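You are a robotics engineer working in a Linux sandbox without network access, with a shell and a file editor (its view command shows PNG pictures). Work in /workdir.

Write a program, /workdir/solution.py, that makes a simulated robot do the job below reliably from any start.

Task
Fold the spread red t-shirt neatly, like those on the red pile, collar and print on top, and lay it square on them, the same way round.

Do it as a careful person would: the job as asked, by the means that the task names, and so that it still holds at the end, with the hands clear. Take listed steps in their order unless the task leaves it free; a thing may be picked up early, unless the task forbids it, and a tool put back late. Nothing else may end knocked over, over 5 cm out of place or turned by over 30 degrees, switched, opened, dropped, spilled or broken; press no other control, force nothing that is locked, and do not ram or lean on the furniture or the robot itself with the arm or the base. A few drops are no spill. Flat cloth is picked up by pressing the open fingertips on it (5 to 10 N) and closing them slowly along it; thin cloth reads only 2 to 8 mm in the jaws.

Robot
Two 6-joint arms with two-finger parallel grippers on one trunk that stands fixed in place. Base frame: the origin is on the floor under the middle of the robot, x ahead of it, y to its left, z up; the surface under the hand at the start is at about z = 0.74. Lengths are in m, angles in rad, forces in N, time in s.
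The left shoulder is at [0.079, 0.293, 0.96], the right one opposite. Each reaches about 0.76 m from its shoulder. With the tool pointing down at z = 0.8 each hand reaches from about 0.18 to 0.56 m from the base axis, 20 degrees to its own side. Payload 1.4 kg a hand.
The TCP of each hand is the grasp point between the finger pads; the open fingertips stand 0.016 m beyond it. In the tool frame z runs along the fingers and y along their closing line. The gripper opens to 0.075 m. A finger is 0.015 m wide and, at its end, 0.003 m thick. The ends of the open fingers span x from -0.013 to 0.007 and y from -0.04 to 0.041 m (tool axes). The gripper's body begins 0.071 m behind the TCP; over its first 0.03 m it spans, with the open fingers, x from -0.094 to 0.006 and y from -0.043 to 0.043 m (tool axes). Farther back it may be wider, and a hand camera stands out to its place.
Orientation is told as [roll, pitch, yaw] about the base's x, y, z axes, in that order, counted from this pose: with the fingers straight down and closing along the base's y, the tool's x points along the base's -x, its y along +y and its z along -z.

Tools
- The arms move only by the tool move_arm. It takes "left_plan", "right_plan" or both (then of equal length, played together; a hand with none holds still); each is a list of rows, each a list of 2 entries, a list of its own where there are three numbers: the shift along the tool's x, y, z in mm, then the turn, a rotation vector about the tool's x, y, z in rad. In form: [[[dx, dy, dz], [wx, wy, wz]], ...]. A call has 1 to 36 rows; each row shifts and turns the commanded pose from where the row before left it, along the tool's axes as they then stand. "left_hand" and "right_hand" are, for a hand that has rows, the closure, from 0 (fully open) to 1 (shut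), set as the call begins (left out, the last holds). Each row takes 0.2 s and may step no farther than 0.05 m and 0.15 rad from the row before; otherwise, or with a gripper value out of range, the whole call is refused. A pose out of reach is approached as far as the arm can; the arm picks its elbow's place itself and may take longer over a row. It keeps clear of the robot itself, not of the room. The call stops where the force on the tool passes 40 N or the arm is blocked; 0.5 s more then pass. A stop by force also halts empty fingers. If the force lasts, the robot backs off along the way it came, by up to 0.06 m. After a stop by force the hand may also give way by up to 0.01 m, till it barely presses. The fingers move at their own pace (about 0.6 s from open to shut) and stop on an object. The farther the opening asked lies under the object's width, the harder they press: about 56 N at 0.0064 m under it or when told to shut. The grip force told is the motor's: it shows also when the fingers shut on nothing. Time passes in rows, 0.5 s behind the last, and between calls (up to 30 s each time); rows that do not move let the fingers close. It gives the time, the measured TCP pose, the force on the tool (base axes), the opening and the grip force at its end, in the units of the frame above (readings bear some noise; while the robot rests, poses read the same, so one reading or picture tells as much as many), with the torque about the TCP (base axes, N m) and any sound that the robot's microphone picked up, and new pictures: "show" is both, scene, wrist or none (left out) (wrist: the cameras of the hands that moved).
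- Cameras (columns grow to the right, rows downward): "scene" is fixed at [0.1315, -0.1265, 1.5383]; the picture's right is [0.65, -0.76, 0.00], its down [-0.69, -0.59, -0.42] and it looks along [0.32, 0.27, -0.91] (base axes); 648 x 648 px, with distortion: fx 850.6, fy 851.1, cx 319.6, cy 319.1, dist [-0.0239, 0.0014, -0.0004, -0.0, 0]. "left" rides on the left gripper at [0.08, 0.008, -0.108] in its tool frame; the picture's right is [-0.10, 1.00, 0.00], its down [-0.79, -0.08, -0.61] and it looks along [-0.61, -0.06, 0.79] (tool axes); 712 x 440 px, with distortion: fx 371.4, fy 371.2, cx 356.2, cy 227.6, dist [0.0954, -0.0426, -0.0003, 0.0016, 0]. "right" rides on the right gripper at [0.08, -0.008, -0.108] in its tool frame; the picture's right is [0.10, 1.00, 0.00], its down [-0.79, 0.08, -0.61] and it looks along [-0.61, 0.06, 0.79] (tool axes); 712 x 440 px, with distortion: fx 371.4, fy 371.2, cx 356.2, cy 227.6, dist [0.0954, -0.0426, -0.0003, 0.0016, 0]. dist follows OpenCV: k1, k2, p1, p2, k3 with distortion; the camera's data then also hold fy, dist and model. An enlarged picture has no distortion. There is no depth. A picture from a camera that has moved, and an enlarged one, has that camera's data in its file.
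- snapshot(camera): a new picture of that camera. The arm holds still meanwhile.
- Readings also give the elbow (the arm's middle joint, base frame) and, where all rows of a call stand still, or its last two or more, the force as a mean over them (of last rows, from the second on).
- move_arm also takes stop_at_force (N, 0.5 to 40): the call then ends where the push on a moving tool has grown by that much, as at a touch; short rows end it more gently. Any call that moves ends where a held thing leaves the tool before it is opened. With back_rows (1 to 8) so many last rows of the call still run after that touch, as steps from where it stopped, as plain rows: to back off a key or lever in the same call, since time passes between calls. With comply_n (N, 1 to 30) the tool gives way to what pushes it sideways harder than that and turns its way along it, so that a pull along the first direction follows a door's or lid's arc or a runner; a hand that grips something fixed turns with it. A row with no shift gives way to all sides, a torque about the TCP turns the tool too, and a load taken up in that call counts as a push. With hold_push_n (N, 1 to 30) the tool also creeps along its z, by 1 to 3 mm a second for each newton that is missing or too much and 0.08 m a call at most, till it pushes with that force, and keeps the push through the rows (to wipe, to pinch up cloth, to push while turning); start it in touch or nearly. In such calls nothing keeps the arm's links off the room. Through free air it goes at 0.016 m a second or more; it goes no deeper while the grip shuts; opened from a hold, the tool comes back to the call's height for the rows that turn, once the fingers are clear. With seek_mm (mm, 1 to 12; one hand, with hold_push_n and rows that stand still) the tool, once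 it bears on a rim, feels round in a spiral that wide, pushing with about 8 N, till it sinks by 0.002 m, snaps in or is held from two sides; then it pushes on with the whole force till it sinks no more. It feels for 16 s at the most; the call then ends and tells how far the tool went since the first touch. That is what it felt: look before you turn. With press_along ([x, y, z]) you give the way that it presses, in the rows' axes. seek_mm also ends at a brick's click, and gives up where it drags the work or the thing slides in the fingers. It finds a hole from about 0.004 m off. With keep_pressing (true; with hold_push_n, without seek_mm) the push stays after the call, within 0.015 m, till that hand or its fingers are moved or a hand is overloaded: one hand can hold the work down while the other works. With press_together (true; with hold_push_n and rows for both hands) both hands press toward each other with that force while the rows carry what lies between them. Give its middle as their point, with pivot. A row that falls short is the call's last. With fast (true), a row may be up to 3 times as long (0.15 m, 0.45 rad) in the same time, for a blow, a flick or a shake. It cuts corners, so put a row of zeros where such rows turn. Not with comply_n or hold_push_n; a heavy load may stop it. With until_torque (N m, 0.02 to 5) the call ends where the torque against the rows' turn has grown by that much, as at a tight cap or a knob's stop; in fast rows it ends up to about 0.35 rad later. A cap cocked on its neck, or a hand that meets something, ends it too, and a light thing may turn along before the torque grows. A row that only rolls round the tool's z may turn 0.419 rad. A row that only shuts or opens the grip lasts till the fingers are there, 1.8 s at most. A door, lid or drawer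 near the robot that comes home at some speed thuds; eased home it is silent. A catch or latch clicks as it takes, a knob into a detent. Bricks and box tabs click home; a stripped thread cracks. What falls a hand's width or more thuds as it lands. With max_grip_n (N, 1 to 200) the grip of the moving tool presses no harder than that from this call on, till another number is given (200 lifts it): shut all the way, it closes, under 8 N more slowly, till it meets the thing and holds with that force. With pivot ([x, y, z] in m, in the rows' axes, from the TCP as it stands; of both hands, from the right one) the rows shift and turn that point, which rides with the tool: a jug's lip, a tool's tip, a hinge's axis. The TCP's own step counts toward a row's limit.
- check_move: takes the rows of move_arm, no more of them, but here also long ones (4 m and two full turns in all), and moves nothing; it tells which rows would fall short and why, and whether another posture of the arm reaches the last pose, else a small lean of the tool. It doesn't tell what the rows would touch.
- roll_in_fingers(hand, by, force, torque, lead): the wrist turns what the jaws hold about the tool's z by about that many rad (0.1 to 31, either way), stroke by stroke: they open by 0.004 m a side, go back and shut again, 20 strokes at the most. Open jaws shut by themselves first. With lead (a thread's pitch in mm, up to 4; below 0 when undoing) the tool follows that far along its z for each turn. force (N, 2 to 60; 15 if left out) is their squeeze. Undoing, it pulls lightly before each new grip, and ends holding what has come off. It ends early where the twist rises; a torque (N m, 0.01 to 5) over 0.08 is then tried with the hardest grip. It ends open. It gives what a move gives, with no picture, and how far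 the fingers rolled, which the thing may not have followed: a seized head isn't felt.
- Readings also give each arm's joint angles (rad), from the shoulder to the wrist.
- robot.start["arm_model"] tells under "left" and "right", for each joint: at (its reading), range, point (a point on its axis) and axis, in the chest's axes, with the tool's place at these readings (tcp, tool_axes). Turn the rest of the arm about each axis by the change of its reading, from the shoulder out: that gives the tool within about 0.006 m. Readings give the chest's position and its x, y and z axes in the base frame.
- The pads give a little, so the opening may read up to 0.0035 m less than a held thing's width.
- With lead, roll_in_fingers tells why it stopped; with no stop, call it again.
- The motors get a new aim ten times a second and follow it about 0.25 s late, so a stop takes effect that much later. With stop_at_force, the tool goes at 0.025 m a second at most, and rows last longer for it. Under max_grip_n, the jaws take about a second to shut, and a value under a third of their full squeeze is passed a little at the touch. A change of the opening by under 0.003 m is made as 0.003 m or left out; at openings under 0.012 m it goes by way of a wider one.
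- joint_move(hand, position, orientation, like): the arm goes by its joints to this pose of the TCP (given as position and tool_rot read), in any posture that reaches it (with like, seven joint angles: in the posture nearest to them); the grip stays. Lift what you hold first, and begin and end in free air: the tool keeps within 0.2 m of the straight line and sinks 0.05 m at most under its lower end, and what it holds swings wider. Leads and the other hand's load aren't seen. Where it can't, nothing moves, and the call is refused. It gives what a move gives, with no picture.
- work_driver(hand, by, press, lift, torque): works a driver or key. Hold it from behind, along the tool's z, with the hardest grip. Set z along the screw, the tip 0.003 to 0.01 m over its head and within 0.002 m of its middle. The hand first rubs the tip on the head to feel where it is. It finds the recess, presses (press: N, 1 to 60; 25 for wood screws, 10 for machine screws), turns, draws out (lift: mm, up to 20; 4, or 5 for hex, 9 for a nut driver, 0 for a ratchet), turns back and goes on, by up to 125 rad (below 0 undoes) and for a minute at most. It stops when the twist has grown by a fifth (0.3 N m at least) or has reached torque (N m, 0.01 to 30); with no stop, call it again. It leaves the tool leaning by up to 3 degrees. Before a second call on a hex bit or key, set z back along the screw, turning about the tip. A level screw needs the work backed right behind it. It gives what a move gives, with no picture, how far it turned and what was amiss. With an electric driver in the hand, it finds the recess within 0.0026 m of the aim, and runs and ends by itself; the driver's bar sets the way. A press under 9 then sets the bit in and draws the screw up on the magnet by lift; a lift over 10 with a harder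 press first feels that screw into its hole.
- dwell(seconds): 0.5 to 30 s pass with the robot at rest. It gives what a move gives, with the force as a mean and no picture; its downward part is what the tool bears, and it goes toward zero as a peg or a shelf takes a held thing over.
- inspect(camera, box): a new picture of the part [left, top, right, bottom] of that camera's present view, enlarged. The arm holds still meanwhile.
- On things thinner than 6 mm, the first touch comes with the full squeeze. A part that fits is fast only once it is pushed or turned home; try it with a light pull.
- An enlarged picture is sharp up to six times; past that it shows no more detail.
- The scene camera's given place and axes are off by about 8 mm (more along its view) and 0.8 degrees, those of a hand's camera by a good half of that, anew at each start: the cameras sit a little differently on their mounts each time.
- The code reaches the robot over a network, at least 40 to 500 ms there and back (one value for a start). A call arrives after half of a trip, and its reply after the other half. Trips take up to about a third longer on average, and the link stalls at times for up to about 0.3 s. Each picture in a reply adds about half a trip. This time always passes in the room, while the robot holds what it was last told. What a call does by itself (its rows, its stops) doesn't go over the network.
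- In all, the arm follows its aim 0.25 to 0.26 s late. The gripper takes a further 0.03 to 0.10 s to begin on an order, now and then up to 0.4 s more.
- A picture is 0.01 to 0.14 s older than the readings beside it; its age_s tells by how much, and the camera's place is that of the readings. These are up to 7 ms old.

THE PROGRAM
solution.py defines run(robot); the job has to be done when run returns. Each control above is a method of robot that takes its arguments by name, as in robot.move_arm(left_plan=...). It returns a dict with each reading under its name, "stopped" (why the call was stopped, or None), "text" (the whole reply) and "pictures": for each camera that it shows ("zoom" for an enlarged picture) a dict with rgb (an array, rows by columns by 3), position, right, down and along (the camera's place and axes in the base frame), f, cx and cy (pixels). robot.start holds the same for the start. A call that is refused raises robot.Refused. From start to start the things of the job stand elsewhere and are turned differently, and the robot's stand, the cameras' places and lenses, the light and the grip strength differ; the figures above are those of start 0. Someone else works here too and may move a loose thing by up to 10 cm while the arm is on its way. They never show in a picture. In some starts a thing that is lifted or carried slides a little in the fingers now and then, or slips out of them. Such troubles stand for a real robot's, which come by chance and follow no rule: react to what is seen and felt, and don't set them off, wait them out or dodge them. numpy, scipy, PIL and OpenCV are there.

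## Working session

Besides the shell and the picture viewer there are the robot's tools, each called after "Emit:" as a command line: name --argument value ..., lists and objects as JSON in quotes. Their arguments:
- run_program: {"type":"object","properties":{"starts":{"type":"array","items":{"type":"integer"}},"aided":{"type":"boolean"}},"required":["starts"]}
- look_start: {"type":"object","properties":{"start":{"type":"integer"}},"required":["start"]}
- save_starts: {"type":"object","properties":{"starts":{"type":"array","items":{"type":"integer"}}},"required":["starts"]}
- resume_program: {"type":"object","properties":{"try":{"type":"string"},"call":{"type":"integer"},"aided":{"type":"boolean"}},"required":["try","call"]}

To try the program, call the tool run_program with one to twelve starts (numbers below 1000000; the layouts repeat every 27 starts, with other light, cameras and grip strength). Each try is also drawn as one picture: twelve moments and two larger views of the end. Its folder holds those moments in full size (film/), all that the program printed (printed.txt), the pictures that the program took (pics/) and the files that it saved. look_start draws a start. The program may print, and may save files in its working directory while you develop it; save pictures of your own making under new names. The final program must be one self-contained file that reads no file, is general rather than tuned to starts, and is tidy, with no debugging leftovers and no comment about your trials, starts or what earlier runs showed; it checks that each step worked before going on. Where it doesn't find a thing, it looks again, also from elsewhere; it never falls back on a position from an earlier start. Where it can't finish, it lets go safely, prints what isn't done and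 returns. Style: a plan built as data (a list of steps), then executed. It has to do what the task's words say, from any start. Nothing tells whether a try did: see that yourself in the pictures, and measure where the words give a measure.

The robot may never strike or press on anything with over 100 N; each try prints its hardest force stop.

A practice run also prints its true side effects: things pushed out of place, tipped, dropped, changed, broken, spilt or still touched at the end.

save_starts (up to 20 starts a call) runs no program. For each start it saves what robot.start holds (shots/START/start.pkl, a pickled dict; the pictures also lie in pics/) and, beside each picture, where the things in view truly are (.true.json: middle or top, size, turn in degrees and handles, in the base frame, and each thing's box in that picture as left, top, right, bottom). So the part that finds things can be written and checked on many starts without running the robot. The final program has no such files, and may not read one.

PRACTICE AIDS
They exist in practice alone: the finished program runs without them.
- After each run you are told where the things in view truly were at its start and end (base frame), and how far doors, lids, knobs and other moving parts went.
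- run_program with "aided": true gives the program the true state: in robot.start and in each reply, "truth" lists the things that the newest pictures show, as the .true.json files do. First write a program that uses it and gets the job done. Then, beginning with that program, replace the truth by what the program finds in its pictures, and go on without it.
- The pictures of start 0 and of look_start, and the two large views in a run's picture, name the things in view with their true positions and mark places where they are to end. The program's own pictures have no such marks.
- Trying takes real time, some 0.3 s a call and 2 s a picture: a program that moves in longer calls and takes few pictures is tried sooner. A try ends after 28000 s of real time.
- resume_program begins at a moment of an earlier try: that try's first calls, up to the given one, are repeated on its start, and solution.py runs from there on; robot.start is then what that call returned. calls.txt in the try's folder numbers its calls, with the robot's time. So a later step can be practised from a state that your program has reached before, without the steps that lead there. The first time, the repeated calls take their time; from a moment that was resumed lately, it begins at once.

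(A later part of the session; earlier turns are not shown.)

```bash
cd /workdir; cat mkfinal.sh; ./mkfinal.sh dev/final.py; wc -l dev/final.py; sed -n 1,420p dev/final.py
```

```text
#!/bin/bash
cd /workdir; cat src/a_motion.py src/b_vision.py src/c_job.py | grep -vE 'NOTE\(|# DEV' > ${1:-solution.py}
1296 dev/final.py
"""Folds the spread t-shirt and lays it on the pile.

The shirt lies on its face. Both sides are folded in, then the hem up to the collar. The packet is
turned round on the table, taken by its crease and draped on the pile, which turns its front up.
The pile stands out of the left hand's reach, so it is pushed nearer for that, and back afterward.
"""

from collections import namedtuple

import cv2
import numpy as np
from scipy.ndimage import map_coordinates
from scipy.spatial.transform import Rotation

HANDS = ("left", "right")
TABLE_Z = 0.74
MAX_GAP = 0.075
TIP = np.array([-0.003, 0.0, 0.016])        # middle of the fingertips, in tool axes
PLATE_FRONT, PLATE_LOW, PLATE_TOP = 0.165, 0.80, 0.868   # the plate that carries the arms
LAG = np.tile([0.003, 0.010, 0.007, 0.004, 0.005, 0.004], 2)   # by which friction holds each joint back

# Balls that cover an arm: link (upper arm, forearm, wrist, hand), centre in its axes, radius.
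BALLS = [(0, .13, 0, 0, .04), (0, .26, 0, 0, .055),
         (1, .077, 0, .02, .037), (1, .14, 0, .035, .04), (1, .2, 0, 0, .035),
         (2, .005, 0, 0, .048), (2, .04, 0, -.08, .03), (2, .071, 0, -.075, .037),
         (2, .046, 0, -.006, .03),
         (3, -.046, 0, -.152, .035), (3, -.046, 0, -.115, .032),
         (3, -.08, .032, -.084, .02), (3, -.08, -.032, -.084, .02),
         (3, -.008, .028, -.08, .018), (3, -.008, -.028, -.08, .018),
         (3, .085, 0, -.108, .02), (3, .035, 0, -.12, .01),
         (3, 0, .025, -.04, .014), (3, 0, -.025, -.04, .014), (3, 0, 0, 0, .015)]
RADII = np.array([ball[4] for ball in BALLS])
BULKY = slice(0, 17)                        # all but the fingers


class Failure(Exception):
    """A step could not be done."""


class Setback(Failure):
    """A step went wrong, but it can be begun again."""


def turn(vector):
    return Rotation.from_rotvec(vector).as_matrix()


def turn_vector(matrix):
    return Rotation.from_matrix(matrix).as_rotvec()


def wrap(angle):
    return (angle + np.pi) % (2 * np.pi) - np.pi


def unit(angle):
    return np.array([np.cos(angle), np.sin(angle)])


def spin(angle):
    return np.array([unit(angle), unit(angle + np.pi / 2)]).T


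def attitude(R):
    """Yaw of the closing line, its slope (lean), and the tool's tilt about it."""
    return np.stack([np.arctan2(-R[..., 0, 1], R[..., 1, 1]),
                     np.arcsin(np.clip(R[..., 2, 1], -1, 1)),
                     np.arctan2(-R[..., 2, 0], -R[..., 2, 2])], -1)


# ---------------------------------------------------------------- moving the arms

class Goal:
    """Where the fingertips are wanted, in which attitude, and how much each part matters."""

    def __init__(self, place, z, yaw=0.0, lean=0.0, tilt=0.0, care=(1.0, 1.0, 1.0), firm=1.0):
        self.tip = np.array([place[0], place[1], z], float)
        self.angles = np.array([yaw, lean, tilt], float)
        self.care = np.array(care, float)
        self.firm = firm


class Arm:
    """Forward kinematics of one arm, for many postures at once."""

    JOINTS = [0, 1, 3, 4, 5, 6]
    SAG = np.array([0, 0.008, 0.005, 0, 0, 0])      # by which each joint gives under the arm's weight
    # The readings are zeroed with the tool over the table, which takes this much off each joint's error.
    ZEROED = np.array([[0, 0.16, 0.31, 0.23, 0, 0], [0, 0, 0, 0, 0, 0], [0, 0.37, 0.2, 0, 0, 0]])

    def __init__(self, model, chest):
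        self.at, self.range, point, axis = (np.array(model[key], float)[self.JOINTS]
                                            for key in ("at", "range", "point", "axis"))
        self.point = point + chest
        axis /= np.linalg.norm(axis, axis=1)[:, None]
        self.cross = np.array([np.cross(np.eye(3), a) for a in axis])
        self.tcp = np.array(model["tcp"]) + chest
        self.axes = Rotation.from_matrix(np.array(model["tool_axes"]).T).as_matrix()
        self.errors = np.zeros(9)           # what the true joint angles and place have over their readings
        p, pitch = self.point, axis[3]
        frames = []
        for origin, x in ((p[1], p[2] - p[1]), (p[2], p[3] - p[2]),
                          (p[3], axis[4] * np.sign(axis[4] @ (p[4] - p[3])))):
            x = x / np.linalg.norm(x)
            frames.append((origin, np.c_[x, pitch, np.cross(x, pitch)]))
        frames.append((self.tcp, self.axes))
        self.balls = np.array([frames[b[0]][0] + frames[b[0]][1] @ b[1:4] for b in BALLS])
        self.ball_joint = np.array([(1, 2, 3, 5)[b[0]] for b in BALLS])

    def reckon(self, postures):
        """Fingertips, tool axes and ball centres for each row of joint angles, as the robot has them."""
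        n = len(postures)
        R, t = np.tile(np.eye(3), (n, 1, 1)), np.zeros((n, 3))
        balls = np.empty((n, len(BALLS), 3))
        for i, K in enumerate(self.cross):
            a = (postures[:, i] - self.at[i])[:, None, None]
            Q = np.eye(3) + np.sin(a) * K + (1 - np.cos(a)) * (K @ K)
            t = t + np.einsum("nij,nj->ni", R, self.point[i] - Q @ self.point[i])
            R = R @ Q
            mine = self.ball_joint == i
            balls[:, mine] = np.einsum("nij,kj->nki", R, self.balls[mine]) + t[:, None]
        return R @ (self.tcp + self.axes @ TIP) + t, R @ self.axes, balls

    def place(self, postures, errors=None):
        """The same as they truly are."""
        errors = self.errors if errors is None else errors
        tip, R, balls = self.reckon(postures + self.SAG + errors[:6])
        shift = self.ZEROED @ errors[:6] + errors[6:]
        return tip + shift, R, balls + shift


class Planner:
    """Finds postures of both arms that meet their goals and keep clear of everything else."""

    def __init__(self, start):
        chest = np.array(start["chest position"])
        self.arms = {h: Arm(start["arm_model"][h], chest) for h in HANDS}
        self.obstacles = []                 # boxes as (middle, half size)

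    @staticmethod
    def joints(q, hand):
        return q[..., :6] if hand == "left" else q[..., 6:]

    def pose(self, q, hand, errors=None):
        """Where the fingertips truly are at these readings, and the tool's axes."""
        tip, R, _ = self.arms[hand].place(self.joints(q, hand)[None], errors)
        return tip[0], R[0]

    def commanded(self, q, hand):
        """The TCP and tool axes that the robot reckons for these joint angles."""
        tip, R, _ = self.arms[hand].reckon(self.joints(q, hand)[None])
        return tip[0] - R[0] @ TIP, R[0]

    def _misfit(self, q, goals, before, stay):
        parts, balls = [stay * (q - before)], []
        for hand, arm in self.arms.items():
            joints = self.joints(q, hand)
            tip, R, centres = arm.place(joints)
            balls.append(centres)
            goal = goals.get(hand)
            if goal is None:
                parts.append(300 * (joints - self.joints(before, hand)))
                continue
            parts += [400 * goal.firm * (tip - goal.tip), goal.care * wrap(attitude(R) - goal.angles)]
            slack = np.minimum(joints - arm.range[:, 0], arm.range[:, 1] - joints)
            parts.append(40 * np.minimum(slack - 0.1, 0))
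            parts.append([1.5, 10] * np.minimum(joints[:, 2:3] - [1.0, 0.62], 0))
            # The robot guards its plate by the readings, so they have to keep clear of it as well.
            x, z = np.minimum(centres, arm.reckon(joints)[2])[:, 2:, 0], centres[:, 2:, 2]
            off = np.stack([x - PLATE_FRONT, np.maximum(z - PLATE_TOP, PLATE_LOW - z)], -1)
            parts.append(200 * np.minimum(self._outside(off) - RADII[2:] - 0.015, 0))
            parts.append(200 * np.minimum(centres[:, BULKY, 2] - RADII[BULKY] - TABLE_Z - 0.02, 0))
            for middle, half in self.obstacles:
                off = np.abs(centres[:, BULKY] - middle) - half
                parts.append(200 * np.minimum(self._outside(off) - RADII[BULKY] - 0.012, 0))
        apart = np.linalg.norm(balls[0][:, :, None] - balls[1][:, None], axis=-1)
        apart = apart - RADII[:, None] - RADII[None]
        parts.append(200 * np.minimum(apart.min(axis=2) - 0.035, 0))
        return np.hstack(parts)

    @staticmethod
    def _outside(off):
        return np.linalg.norm(np.maximum(off, 0), axis=-1) + np.minimum(off.max(axis=-1), 0)

    def solve(self, goals, before, stay=0.3):
        """The twelve joint angles, near those before, that fit the goals best."""
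        q, damping = before.copy(), 1.0
        for _ in range(60):
            r = self._misfit(np.vstack([q, q + 1e-5 * np.eye(12)]), goals, before, stay)
            J = (r[1:] - r[0]).T / 1e-5
            tries = damping * np.array([0.03, 0.3, 3.0, 30.0, 300.0, 3000.0])
            steps = np.array([np.linalg.solve(J.T @ J + d * np.eye(12), -J.T @ r[0]) for d in tries])
            steps *= np.minimum(1, 0.3 / (np.abs(steps).max(axis=1, keepdims=True) + 1e-12))
            costs = (self._misfit(q + steps, goals, before, stay) ** 2).sum(axis=1)
            best = costs.argmin()
            if costs[best] > r[0] @ r[0] - 1e-5:
                break
            q, damping = q + steps[best], float(np.clip(tries[best], 0.1, 1e3))
        return q

    def route(self, waypoints, q, stride):
        """Postures along straight lines through the waypoints (each a goal for the same hands)."""
        postures, last = [], None
        for goals in waypoints:
            here = {h: self.pose(q, h) for h in goals}
            begin = {h: last[h].angles if last else attitude(here[h][1]) for h in goals}
            count = max(max(np.linalg.norm(g.tip - here[h][0]) / stride,
                            abs(g.angles[0] - begin[h][0]) / 0.3,
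                            np.linalg.norm(g.angles[1:] - begin[h][1:]) / 0.14) for h, g in goals.items())
            count = max(1, int(np.ceil(count - 0.05)))
            for i in range(1, count + 1):
                s = i / count
                between = {h: Goal((1 - s) * here[h][0] + s * g.tip, (1 - s) * here[h][0][2] + s * g.tip[2],
                                   *(begin[h] + s * (g.angles - begin[h])), care=g.care, firm=g.firm)
                           for h, g in goals.items()}
                q = self.solve(between, q, stay=0.3 if i < count else 0.1)
                postures.append(q)
            last = goals
        return postures


class Body:
    """Moves the real arms along planned routes and keeps the latest readings."""

    def __init__(self, robot):
        self.robot = robot
        self.reading = robot.start
        self.planner = Planner(robot.start)
        self.commanded = self.planner.commanded
        self.way = np.zeros(12)             # the way that each joint moved last
        self.aim = {h: self.commanded(self.posture(), h) for h in HANDS}
        self.shut = dict.fromkeys(HANDS, False)

    def posture(self):
        return np.concatenate([np.array(self.reading[h + "_joint angles"])[Arm.JOINTS] for h in HANDS])

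    def pose(self, hand):
        return self.planner.pose(self.posture(), hand)

    def tip(self, hand):
        return self.pose(hand)[0]

    def gap(self, hand):
        return self.reading[hand + "_finger_gap"]

    def here(self, hand, shift=(0, 0), rise=0.0, **options):
        """A goal at, or near, where the hand is now."""
        tip, R = self.pose(hand)
        return Goal(tip[:2] + shift, tip[2] + rise, *attitude(R), **options)

    def send(self, rows, gaps=None, **options):
        """One call of move_arm. Tells whether it ran to its end."""
        for hand, gap in (gaps or {}).items():
            options[hand + "_hand"] = float(np.clip(1 - gap / MAX_GAP, 0, 1))
            self.shut[hand] = gap == 0
        self.reading = self.robot.move_arm(**{h + "_plan": r for h, r in rows.items()}, **options)
        done = not self.reading["stopped"] and "out of reach" not in self.reading["text"]
        for hand in rows:
            p, R = self.aim[hand]
            if done and "hold_push_n" in options:
                way = R @ options.get("press_along", [0, 0, 1])
                self.aim[hand] = p + way * ((self.commanded(self.posture(), hand)[0] - p) @ way + 0.003), R
            else:
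                (p1, R1), gain = self.commanded(self.posture() + LAG * self.way, hand), 0.6 if done else 1.0
                self.aim[hand] = p + gain * (p1 - p), R @ turn(gain * turn_vector(R.T @ R1))
        return done

    def wait(self, hands, count=1, **options):
        return self.send({h: [[[0, 0, 0], [0, 0, 0]]] * count for h in hands}, **options)

    def play(self, poses, show="none", **options):
        """Commands equally long lists of (TCP, axes), one for each moving hand."""
        rows, ends = {h: [] for h in poses}, []
        now = {h: self.aim[h] for h in poses}
        for step in zip(*poses.values()):
            step = dict(zip(poses, step))
            shift = {h: p - now[h][0] for h, (p, R) in step.items()}
            twist = {h: turn_vector(now[h][1].T @ R) for h, (p, R) in step.items()}
            count = int(max(max(np.linalg.norm(shift[h]) / 0.049, np.linalg.norm(twist[h]) / 0.148)
                            for h in step)) + 1
            for i in range(count):
                ends.append({})
                for h in step:
                    p, R = now[h]
                    rows[h].append([(1000 * (R @ turn(twist[h] * i / count)).T @ shift[h] / count).tolist(),
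                                    (twist[h] / count).tolist()])
                    ends[-1][h] = p + shift[h] * (i + 1) / count, R @ turn(twist[h] * (i + 1) / count)
            now = step
        for i in range(0, len(ends), 36):
            self.aim.update(ends[i:i + 36][-1])
            if not self.send({h: r[i:i + 36] for h, r in rows.items()},
                             show=show if i + 36 >= len(ends) else "none", **options):
                return False
        return True

    def move(self, waypoints, stride=0.045, **options):
        """Goes through the waypoints, leading each joint by its lag. Tells whether it got through."""
        if isinstance(waypoints, dict):
            waypoints = [waypoints]
        last, poses = self.posture(), {h: [] for h in waypoints[0]}
        for q in self.planner.route(waypoints, last, stride):
            self.way = np.clip(self.way + (q - last) / 0.004, -1, 1)
            last = q
            for hand in poses:
                poses[hand].append(self.commanded(q + LAG * self.way, hand))
        return self.play(poses, **options)

    def shove(self, waypoints, stride, **options):
        """Like move, for hands that bear on something: what the command is ahead of them stays."""
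        first = self.posture()
        postures = self.planner.route(waypoints, first, stride)
        poses = {}
        for hand in waypoints[0]:
            (p0, R0), (p, R) = self.commanded(first, hand), self.aim[hand]
            poses[hand] = [(pi + p - p0, R @ R0.T @ Ri) for pi, Ri in (self.commanded(q, hand) for q in postures)]
        return self.play(poses, **options)

    def settle(self, goals, within=0.003, **options):
        """Makes up for what the soft joints leave short of these goals. Tells what is left."""
        for tried in range(3):
            error = max(np.linalg.norm(g.tip - self.tip(h)) for h, g in goals.items())
            if error < within * (1 + tried / 2) or tried == 2:
                return error
            self.move(goals, **options)


# ---------------------------------------------------------------- shapes

CELL = 0.005
GRID = np.stack(np.meshgrid(np.arange(-0.1, 1.1, CELL), np.arange(-1.0, 0.8, CELL), indexing="ij"), -1)

# Half of the spread shirt's outline, as (along, across) from the middle of the hem.
HALF_OUTLINE = np.array([(0, .182), (.29, .182), (.275, .219), (.375, .278), (.452, .148),
                         (.485, .066), (.498, .057), (.487, .03), (.484, 0)])
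SHOULDER = 0.47                             # from the hem to where a side fold meets the shoulder
OPEN = 1.0                                  # stands for a fold line that is not there yet


def outline_distances():
    """A map of the signed distance to the spread shirt's outline, in steps of 1 mm."""
    corners = np.vstack([HALF_OUTLINE, HALF_OUTLINE[-2::-1] * [1, -1]]) + [0.2, 0.45]
    inside = cv2.fillPoly(np.zeros((900, 900), np.uint8), [np.int32(corners[:, ::-1] * 1000)], 1)
    depth = [cv2.distanceTransform(m, cv2.DIST_L2, cv2.DIST_MASK_PRECISE) for m in (1 - inside, inside)]
    return cv2.GaussianBlur(depth[0] - depth[1], (0, 0), 1.0) / 1000


OUTLINE = outline_distances()


class Shape:
    """Something flat that lies on the table: place, heading and sizes in one vector, and its heights."""

    def __init__(self, values, heights):
        self.values = np.array(values, float)
        self.heights = heights

    @property
    def heading(self):
        return self.values[2]

    @property
    def sizes(self):
        return self.values[3:]

    def at(self, along, across=0.0):
        return self.values[:2] + spin(self.heading) @ [along, across]

    def own(self, points):
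        return (points - self.values[:2]) @ spin(self.heading)

    def changed(self, values):
        return type(self)(values, self.heights)

    def moved(self, middle, heading):
        """The same shape with its middle and heading as given."""
        return self.changed([*(middle - self.MIDDLE * unit(heading)), heading, *self.sizes])

    def toward(self, other, share):
        """The same shape, this share of the way to the other's place and heading."""
        return self.moved(self.middle + share * (other.middle - self.middle),
                          self.heading + share * (other.heading - self.heading))

    @property
    def middle(self):
        return self.at(self.MIDDLE)

    def distances(self):
        """How far outside of the shape each cell of the grid lies."""
        return self.distance(GRID.reshape(-1, 2)).reshape(GRID.shape[:2])


class Shirt(Shape):
    """The shirt at full length. Sizes: its left and its right fold line, each at hem and shoulder."""

    MIDDLE = 0.255
    SOLID = 0.245                           # how far ahead of the middle all layers reach

    def edge(self, side, along):
        """How far from the centre line that side is folded."""
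        hem, shoulder = self.sizes[:2] if side > 0 else self.sizes[2:]
        return hem + (shoulder - hem) * along / SHOULDER

    def corner(self, side):
        """The end of the hem on that side."""
        return np.array([0, side * self.edge(side, 0)])

    def distance(self, points):
        along, across = self.own(points).T
        spread = map_coordinates(OUTLINE, [along * 1000 + 200, across * 1000 + 450], order=1, mode="nearest")
        return np.max([spread, across - self.edge(1, along), -across - self.edge(-1, along)], axis=0)

    def spread(self):
        return np.where(self.sizes < OPEN / 2, 0.01, 0.0)


class Packet(Shape):
    """A folded shirt or a pile of them, headed toward the collar. Sizes: length, width and flare."""

    MIDDLE = 0.0
    SOLID = 0.065
```

```bash
cd /workdir; sed -n 420,860p dev/final.py
```

```text
    SOLID = 0.065
    ROUNDING = 0.01

    def edge(self, along):
        """Half the width there."""
        return (self.sizes[1] + self.sizes[2] * along) / 2

    def corner(self, side):
        """The end of the crease on that side."""
        return np.array([-self.sizes[0] / 2, side * self.edge(-self.sizes[0] / 2)])

    def distance(self, points):
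        along, across = self.own(points).T
        off = np.c_[np.abs(along) - self.sizes[0] / 2, np.abs(across) - self.edge(along)] + self.ROUNDING
        return np.linalg.norm(np.maximum(off, 0), axis=1) + np.minimum(off.max(axis=1), 0) - self.ROUNDING

    def spread(self):
        return np.array([0.015, 0.015, 0.05])


# ---------------------------------------------------------------- seeing

def fit(misfit, guess, spread, weight, scales=(0.02, 0.008, 0.004, 0.003)):
    """Robust least squares: the values, each within about its spread of the guess, of least misfit."""
    free = np.diag(spread)[spread > 0]
    x = np.zeros(len(free))
    for scale in scales:
        for _ in range(3):
            r = misfit(guess + x @ free)
            J = np.array([misfit(guess + x @ free + 0.01 * step) - r for step in free]).T / 0.01
            w = weight * scale ** 2 / (scale ** 2 + r ** 2) ** 2
            x -= np.linalg.solve(J.T @ (w[:, None] * J) + np.eye(len(x)), J.T @ (w * r) + x)
    return guess + x @ free


class View:
    """One picture: where it shows red cloth and bare table, and the sight lines along their border."""

    def __init__(self, eyes, name, picture, q):
        self.eyes, self.name, self.q = eyes, name, q
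        place, axes = np.array(picture["position"]), np.array([picture[k] for k in ("right", "down", "along")]).T
        if name in HANDS:
            tcp, R = eyes.planner.commanded(q, name)
            place, axes = R.T @ (place - tcp) - TIP, R.T @ axes
        self.mount = place, axes            # as told; of a hand's camera from the fingertips, in tool axes
        self.lens = np.array([[picture["f"], 0, picture["cx"]],
                              [0, picture.get("fy", picture["f"]), picture["cy"]], [0, 0, 1]])
        self.distortion = np.array(picture.get("dist", np.zeros(5)), float)
        colour = cv2.GaussianBlur(np.float32(picture["rgb"]), (0, 0), 1.0)
        red, green = colour[..., 0], colour[..., 1]
        cloth = cv2.morphologyEx(np.uint8((red - green) / (red + 8) > 0.36), cv2.MORPH_OPEN, np.ones((3, 3)))
        borders = [c for c in cv2.findContours(cloth, cv2.RETR_EXTERNAL, cv2.CHAIN_APPROX_NONE)[0] if len(c) > 60]
        filled = cv2.drawContours(np.zeros_like(cloth), borders, -1, 1, cv2.FILLED)
        free = self._clear_of_arms(cloth.shape)
        bright = green > 0.5 * np.percentile(green[cloth == 0], 80)
        table = np.uint8(bright & (filled == 0) & free)
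        self.kind = np.float32(filled & free) - table
        self.printed = np.float32(bright & (filled > cloth) & free)
        beside_table = cv2.dilate(cv2.erode(table, np.ones((3, 3))), np.ones((9, 9))) & free
        beside_table[:2] = beside_table[-2:] = beside_table[:, :2] = beside_table[:, -2:] = 0
        pixels = np.vstack([c[:, 0] for c in borders] + [np.zeros((1, 2), int)])
        pixels = pixels[beside_table[pixels[:, 1], pixels[:, 0]] > 0][::5]
        self.lines = np.ones((len(pixels), 3))
        if len(pixels):
            self.lines[:, :2] = cv2.undistortPoints(np.float64(pixels[:, None]), self.lens, self.distortion)[:, 0]

    def _clear_of_arms(self, size):
        free = np.ones(size, np.uint8)
        for hand, arm in self.eyes.planner.arms.items():
            if hand != self.name:
                balls = arm.place(Planner.joints(self.q, hand)[None])[2][0]
                pixels, depths = self.project(balls)
                for pixel, depth, radius in zip(pixels, depths, RADII):
                    if depth > 0.05 and np.abs(pixel).max() < 2000:
                        cv2.circle(free, np.int32(pixel).tolist(), int(self.lens[0, 0] * (radius + 0.025) / depth), 0, -1)
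        return free > 0

    def camera(self, errors=None):
        """The camera's true place and axes, given the errors of its mount and of its arm."""
        errors = self.eyes.errors[self.name] if errors is None else errors
        place, axes = self.mount
        if self.name == "scene":
            return place + errors[:3], turn(errors[3:6]) @ axes
        tip, R = self.eyes.planner.pose(self.q, self.name, errors[6:])
        return tip + R @ (place + errors[:3]), R @ turn(errors[3:6]) @ axes

    def project(self, points):
        place, axes = self.camera()
        x, y, depth = np.moveaxis((points - place) @ axes, -1, 0)
        x, y = x / np.maximum(depth, 1e-3), y / np.maximum(depth, 1e-3)
        r2 = np.minimum(x * x + y * y, 1.6)
        gain = 1 + self.distortion[0] * r2 + self.distortion[1] * r2 ** 2
        return np.stack([x * gain, y * gain], -1) * self.lens.diagonal()[:2] + self.lens[:2, 2], depth

    def from_above(self, image, z, grid=GRID):
        """What the image holds for each cell of the grid, taken to lie at that height."""
        pixels = np.float32(np.clip(self.project(np.dstack([grid, np.full(grid.shape[:2], z)]))[0], -9999, 9999))
        return cv2.remap(image, pixels[..., 0], pixels[..., 1], cv2.INTER_NEAREST)

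    def corner(self, shape, side):
        """The shape's corner on that side, moved to where this picture shows its two edges."""
        corner, steps = shape.corner(side), np.arange(-0.035, 0.025, 0.001)
        across, along = np.array([0, side]), np.array([-1, 0])
        for out, beside in ((across, along), (along, across)):
            grid = np.array([[shape.at(*(corner + step * out - back * beside)) for step in steps]
                             for back in np.arange(0.008, 0.036, 0.004)])
            red = self.from_above(self.kind, TABLE_Z + 0.004, grid) > 0
            end = np.median(np.where(red, steps, steps[0]).max(axis=1))
            if steps[0] < end < steps[-1]:
                corner = corner + end * out
        return corner

    def border(self, heights, errors=None):
        """Where the border's sight lines cross each of these heights."""
        place, axes = self.camera(errors)
        lines = self.lines @ axes.T
        slope = lines[:, :2] / np.minimum(lines[:, 2:], -0.05)
        return np.array([place[:2] + slope * (z - place[2]) for z in heights])


def clearance(shape, border):
    """By how much each sight line passes the shape; below zero where it cuts into it."""
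    return shape.distance(border.reshape(-1, 2)).reshape(border.shape[:2]).min(axis=0)


class Eyes:
    """Calibrates the three cameras and both arms, and finds shapes in their pictures."""

    # Place and turn of a camera on its mount; for a hand also the errors of its arm's joints and place.
    SCENE_SPREAD = np.array([0.009] * 3 + [0.012] * 3)
    HAND_SPREAD = np.array([0.004] * 3 + [0.006] * 3 + [0.006, 0.006, 0.01, 0.05, 0.03, 0.045, 0.002, 0.003, 0.0015])

    def __init__(self, body):
        self.body, self.planner = body, body.planner
        self.errors = {"scene": np.zeros(6), "left": np.zeros(15), "right": np.zeros(15)}

    def views(self):
        """The pictures that came with the latest reading."""
        pictures = self.body.reading.get("pictures") or {}
        return [View(self, name, picture, self.body.posture()) for name, picture in pictures.items()]

    def search(self, views, expected, reach, swing, others=()):
        """The shape at the place and heading, this near to the expected, that covers the red best.
        None where too little of it would be red."""
        seen = np.sign(sum(v.from_above(v.kind, np.mean(expected.heights)) * (2 if v.name == "scene" else 1)
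                           for v in views))
        for other in others:
            seen[other.distances() < 0.025] = 0
        half = 70
        patch = (np.stack(np.indices((2 * half + 1,) * 2), -1).reshape(-1, 2) - half) * CELL
        middles = GRID[half:-half, half:-half]
        best = (-np.inf, None)
        for heading in expected.heading + np.arange(-swing, swing + 0.01, 0.08):
            distance = expected.moved(np.zeros(2), heading).distance(patch).reshape(2 * half + 1, -1)
            score = cv2.matchTemplate(seen, np.float32(np.where(distance < 0, 1, -1.0 * (distance < 0.02))), cv2.TM_CCORR)
            away = np.linalg.norm(middles - expected.middle, axis=-1)
            score = np.where(away < reach, score - 50 * away, -np.inf)
            cell = np.unravel_index(score.argmax(), score.shape)
            best = max(best, (score[cell], expected.moved(middles[cell], heading)), key=lambda pair: pair[0])
        return best[1] if seen[best[1].distances() < 0].mean() > 0.4 else None

    def astray(self, views, shape, others=(), beyond=0.03):
        """The area of cloth that the scene camera shows this far or farther outside the shapes."""
        outside = np.min([s.distances() for s in (shape, *others)], axis=0) > beyond
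        return CELL ** 2 * sum((v.from_above(v.kind, shape.heights[-1])[outside] > 0).sum()
                               for v in views if v.name == "scene")

    def bare(self, views, shape):
        """The area well within the shape where the views show the bare table instead."""
        inside = shape.distances() < -0.015
        votes = sum(v.from_above(v.kind, shape.heights[0])[inside] * (2 if v.name == "scene" else 1) for v in views)
        return CELL ** 2 * np.sum(votes < -1)

    def printed(self, views, shape):
        """The largest area of print that any of the views shows on the shape."""
        inside = shape.distances() < -0.01
        return CELL ** 2 * max(v.from_above(v.printed, shape.heights[-1])[inside].sum() for v in views)

    def border(self, views, shape, others=(), within=0.05, focus=None):
        """The border lines that may belong to the shape, and how much each one counts."""
        borders, weights = [], []
        for view in views:
            border = view.border(shape.heights)
            near = np.abs(clearance(shape, border))
            mine = near < within
            for other in others:
                mine &= near < np.abs(clearance(other, view.border(other.heights)))
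            if focus is not None:
                mine &= np.linalg.norm(border[0] - focus[0], axis=1) < focus[1]
            place = view.camera()[0]
            slant = np.linalg.norm(border[0] - place[:2], axis=1) / (place[2] - TABLE_Z)
            borders.append(border[:, mine])
            weights.append(((0.3 if view.name == "scene" else 0.1) / (1 + slant ** 4))[mine])
        return np.concatenate(borders, axis=1), np.concatenate(weights)

    def refine(self, views, shape, others=(), spread=None, **options):
        """The shape fitted to the borders in the pictures, and the share of them that it meets."""
        border, weights = self.border(views, shape, others, **options)
        if len(weights) < 20:
            return shape, 0.0
        spread = np.r_[0.03, 0.03, 0.1, shape.spread()] if spread is None else spread
        shape = shape.changed(fit(lambda v: clearance(shape.changed(v), border), shape.values, spread, weights))
        return shape, weights @ (np.abs(clearance(shape, border)) < 0.008) / weights.sum()

    def calibrate(self, views, shirt, others):
        """Finds the errors of cameras and joints with which all views of the spread shirt agree.
        Tells where the shirt lies, and the share of the borders that it meets."""
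        parts = {"scene": slice(3, 9), "left": slice(9, 24), "right": slice(24, 39)}
        spread = np.r_[0.05, 0.05, 0.1, self.SCENE_SPREAD, self.HAND_SPREAD, self.HAND_SPREAD]
        mine, weights = [], []
        for view in views:
            border = view.border(shirt.heights)
            near = np.abs(clearance(shirt, border))
            keep = (near < 0.08) & (np.linalg.norm(border[0] - view.camera()[0][:2], axis=1) < 0.65)
            for other in others:
                keep &= near < np.abs(clearance(other, view.border(other.heights)))
            mine.append(keep)
            weights.append(np.full(keep.sum(), 0.3 if view.name == "scene" else 0.1))
        borders = {}

        def misfits(values):
            moved = shirt.changed([*values[:3], *shirt.sizes])
            for i, view in enumerate(views):
                errors = values[parts[view.name]]
                key = (i, errors.tobytes())
                if key not in borders:
                    borders[key] = view.border(shirt.heights, errors)[:, mine[i]]
                yield clearance(moved, borders[key])

        values = fit(lambda v: np.concatenate(list(misfits(v))), np.r_[shirt.values[:3], np.zeros(36)],
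                     spread, np.concatenate(weights), scales=(0.04, 0.02, 0.008, 0.004))
        self.errors = {name: values[part] for name, part in parts.items()}
        for hand, arm in self.planner.arms.items():
            arm.errors = self.errors[hand][6:]
        met = np.abs(np.concatenate(list(misfits(values)))) < 0.008
        return shirt.changed([*values[:3], *shirt.sizes]), np.average(met, weights=np.concatenate(weights))


# ---------------------------------------------------------------- where to press on cloth to slide it

SIGN = {"left": 1, "right": -1}
SHOULDERS = {"left": np.array([0.079, 0.293]), "right": np.array([0.079, -0.293])}
REACH = 0.56                                # of a hand on the table, from its shoulder
PATCH = 0.015


def cuts(cells, velocity):
    """Straight cuts through sliding cloth, as rows of normal, offset and the push that has to cross
    the cut if no hand lies beyond it. Cloth buckles where that push is great."""
    drag = velocity / (np.linalg.norm(velocity, axis=1, keepdims=True) + 1e-9)
    rows = []
    for angle in np.arange(24) * np.pi / 12:
        (depth, side), (push, shear) = (cells @ spin(angle)).T, (drag @ spin(angle)).T
        for offset in np.arange(depth.min() + 0.02, depth.max() - 0.02, 0.02):
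            line, beyond = side[np.abs(depth - offset) < 0.75 * PATCH], depth > offset
            ends = np.array([[line.min() - PATCH / 2], [line.max() + PATCH / 2]])
            moments = (side[beyond] - ends) @ push[beyond] - (depth[beyond] - offset) @ shear[beyond]
            rows.append([*unit(angle), offset, 1.5 * PATCH * (moments / (line - ends).sum(axis=1)).max()])
    return np.array(rows)


def passing(points, start, ends):
    """How near the lines from the start to the ends come to the points, and on which side these lie."""
    line, off = ends - start, points - start
    share = np.clip((off * line).sum(-1) / (line * line).sum(-1), 0, 1)
    return (np.linalg.norm(off - share[..., None] * line, axis=-1),
            line[..., 0] * off[..., 1] - line[..., 1] * off[..., 0])


def pressing_spots(shape, target):
    """For each hand the spot of the cloth, within reach all the way, that pulls the rest along best."""
    cells = np.stack(np.meshgrid(*[np.arange(-22, 23) * PATCH] * 2), -1).reshape(-1, 2)
    depth = shape.moved(np.zeros(2), 0.0).distance(cells)
    cells, spots = cells[depth < 0], cells[(depth < -0.02) & (cells[:, 0] < shape.SOLID)]
    shift, turning = target.middle - shape.middle, (target.heading - shape.heading) * cells[:, ::-1] * [-1, 1]
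    table = np.vstack([cuts(cells, turning + shift @ spin(shape.toward(target, share).heading))
                       for share in (0.1, 0.9)])
    unheld = 1.0 * (spots @ table[:, :2].T < table[:, 2] + 0.01)
    places = np.array([s.middle + spots @ spin(s.heading).T for s in (shape, shape.toward(target, 0.5), target)])
    left, right = (np.flatnonzero(((np.linalg.norm(places - SHOULDERS[h], axis=-1) < REACH)
                                   & (places[..., 0] > PLATE_FRONT + 0.06)).all(axis=0)) for h in HANDS)
    if not (len(left) and len(right)):
        return None
    at_left, at_right = places[:, left, None], places[:, None, right]
    near_left, side_left = passing(at_right, SHOULDERS["left"], at_left)
    near_right, side_right = passing(at_left, SHOULDERS["right"], at_right)
    apart = np.linalg.norm(at_left - at_right, axis=-1)[0]
    clash = ((np.minimum(near_left, near_right) < 0.08) | ((side_left > 0) & (side_right < 0))).any(axis=0)
    cost = ((unheld[left] * np.maximum(table[:, 3], 0) ** 5) @ unheld[right].T) ** 0.2 - 0.03 * apart
    cost[clash | (apart < 0.19)] = np.inf
    i, j = np.unravel_index(cost.argmin(), cost.shape)
    if not np.isfinite(cost[i, j]):
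        return None
    return {"left": spots[left[i]] + [shape.MIDDLE, 0], "right": spots[right[j]] + [shape.MIDDLE, 0]}


# ---------------------------------------------------------------- handling cloth

PARK = {h: Goal([0.33, 0.44 * s], 0.95, yaw=-1.1 * s, firm=0.05) for h, s in SIGN.items()}
NEARLY_SHUT = 0.006
EMPTY = 0.0005                              # jaws that read less hold nothing
PINCH_PUSH = 6
WIPE = 0.02                                 # by which opening jaws brush the pinched bit of cloth flat


class Grip:
    """A pinch across the cloth's edge, with one finger on the cloth and one on the table beside it."""

    def __init__(self, point, outward, outer, opening, outside=0.013, follow=1.0):
        self.point = point                  # of the edge, in the shape's axes
        self.outward = outward              # the way off the cloth, in the shape's axes
        self.outer = outer                  # the sign, along the tool's y, of the finger on the table
        self.opening = opening
        self.outside = outside              # how far off the edge that finger stands
        self.follow = follow                # 1 keeps the inner finger in place as the jaws shut
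        self.drop = 0.002                   # by which the outer fingertip comes down ahead of the inner
        self.tilt = 0.0
        self.least = 0.0015                 # what the jaws read when they hold all layers

    def widen(self):
        """Makes the next try take a larger bite."""
        self.opening, self.outside = self.opening + 0.004, self.outside + 0.002

    def lean(self, drop):
        return -self.outer * drop / self.opening

    def way_out(self, shape):
        return unit(shape.heading + self.outward)

    def goal(self, shape, rise, firm=1.0):
        return Goal(shape.at(*self.point) + self.way_out(shape) * (self.outside - self.opening / 2),
                    shape.heights[0] + rise, wrap(shape.heading + self.outward - self.outer * np.pi / 2),
                    self.lean(self.drop), self.tilt, care=(2, 30, 1), firm=firm)


class LayeredGrip(Grip):
    """A pinch of several layers next to a corner of the folded shirt. It has to be levelled on them by feel."""

    def __init__(self, side, inset, opening, outside, follow, drop, least, bias, stack=-np.inf):
        super().__init__(None, np.pi, -side, opening, outside, follow)
        self.drop, self.tilt, self.least = drop, 0.45, least
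        self.side = side                    # of the shape, 1 for its left
        self.inset = inset                  # how far from the corner the fingers come down
        self.bias = bias                    # by which the outer fingertip is set lower than level
        self.stack = stack                  # how high the inner fingertip stands when it is on all layers
        self.corner = None

    def widen(self):
        super().widen()
        self.inset += 0.004

    def set_beside(self, corner):
        self.corner, self.point = corner, corner - [0, self.side * self.inset]


class Handler:
    """Looks at the shirt and the pile, and slides, pinches, carries and lets go of cloth."""

    def __init__(self, robot):
        self.body = Body(robot)
        self.eyes = Eyes(self.body)
        self.shirt = None
        self.pile = None
        self.seen = []                      # the views of the last look with the arms aside

    def glance(self, goals, show="wrist", **options):
        self.body.move(goals, show=show, **options)
        return self.eyes.views()

    def overlook(self, place):
        """Views of this place from each hand that gets over it, one after the other."""
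        views = []
        for hand in HANDS:
            way = place - SHOULDERS[hand]
            if np.linalg.norm(way) < REACH + 0.02:
                bearing = np.arctan2(way[1], way[0])
                goal = Goal(place - 0.08 * unit(bearing), 0.97, bearing, tilt=-0.3, firm=0.1)
                views += [v for v in self.glance({**PARK, hand: goal}, gaps={hand: NEARLY_SHUT}) if v.name == hand]
        return views

    def find(self, shape, others, closely=False):
        """Takes the arms aside and finds the shape anew; from nearby too, if that is asked or needed."""
        self.seen = self.glance(PARK, show="both")
        places = [[shape.middle] * closely, [shape.middle], [shape.middle + [0, y] for y in (-0.12, 0.12)]]
        for look_from, enough in zip(places, (0.6, 0.45, 0.35)):
            self.seen += [view for place in look_from for view in self.overlook(place)]
            found = self.eyes.search(self.seen, shape, 0.2, 0.8, others)
            if found:
                found, share = self.eyes.refine(self.seen, found, others)
                if share > enough:
                    return found
        raise Failure("the cloth is not to be seen in the shape that it should have")

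    def find_shirt(self):
        self.shirt = self.find(self.shirt, [self.pile])

    def find_pile(self):
        self.note_pile(self.find(self.pile, [self.shirt] if self.shirt else [], closely=True))

    def note_pile(self, pile):
        self.pile = pile
        half = np.r_[0.122, 0.108, pile.heights[1] + 0.01 - TABLE_Z]
        self.body.planner.obstacles = [(np.r_[pile.middle, TABLE_Z], half)]

    def track(self, views, swing, **options):
        """The shirt's place fitted anew, with its sizes kept, and the share of the borders that it meets."""
        spread = np.r_[0.02, 0.02, swing, 0 * self.shirt.sizes]
        return self.eyes.refine(views, self.shirt, [self.pile], spread, **options)

    def approach(self, waypoints, shape, **options):
        """Brings the hands to just above their work, and makes sure that it is still there."""
        self.body.move(waypoints, show="both", **options)
        if self.body.reading["stopped"]:
            raise Setback("an arm was stopped on its way")
        views = self.eyes.views()
        if self.eyes.bare(views, shape) > 0.003:
            raise Setback("the cloth has been moved")
        return views

    def downward(self, hands):
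        """The way to the table in the tools' axes."""
        way = -sum(self.body.pose(h)[1][2] for h in hands)
        return (way / np.linalg.norm(way)).tolist()

    def press(self, hands, force):
        """Lets the hands sink till they bear on the table with this force."""
        body = self.body
        for rows in (10, 4, 4, 4, 4, 4):
            before = {h: body.tip(h)[2] for h in hands}
            body.wait(hands, rows, hold_push_n=force, press_along=self.downward(hands))
            if all(before[h] - 0.004 < body.tip(h)[2] < TABLE_Z + 0.018 for h in hands):
                return

    def drag(self, stages, push):
        """Takes hands that bear on the table through the stages, and makes up for what they trail."""
        body = self.body
        body.shove(stages, 0.02, hold_push_n=push)
        for hand, goal in stages[-1].items():
            goal.tip[2] = body.tip(hand)[2]
        if max(np.linalg.norm(g.tip - body.tip(h)) for h, g in stages[-1].items()) > 0.008:
            body.shove(stages[-1:], 0.02, hold_push_n=push)
```

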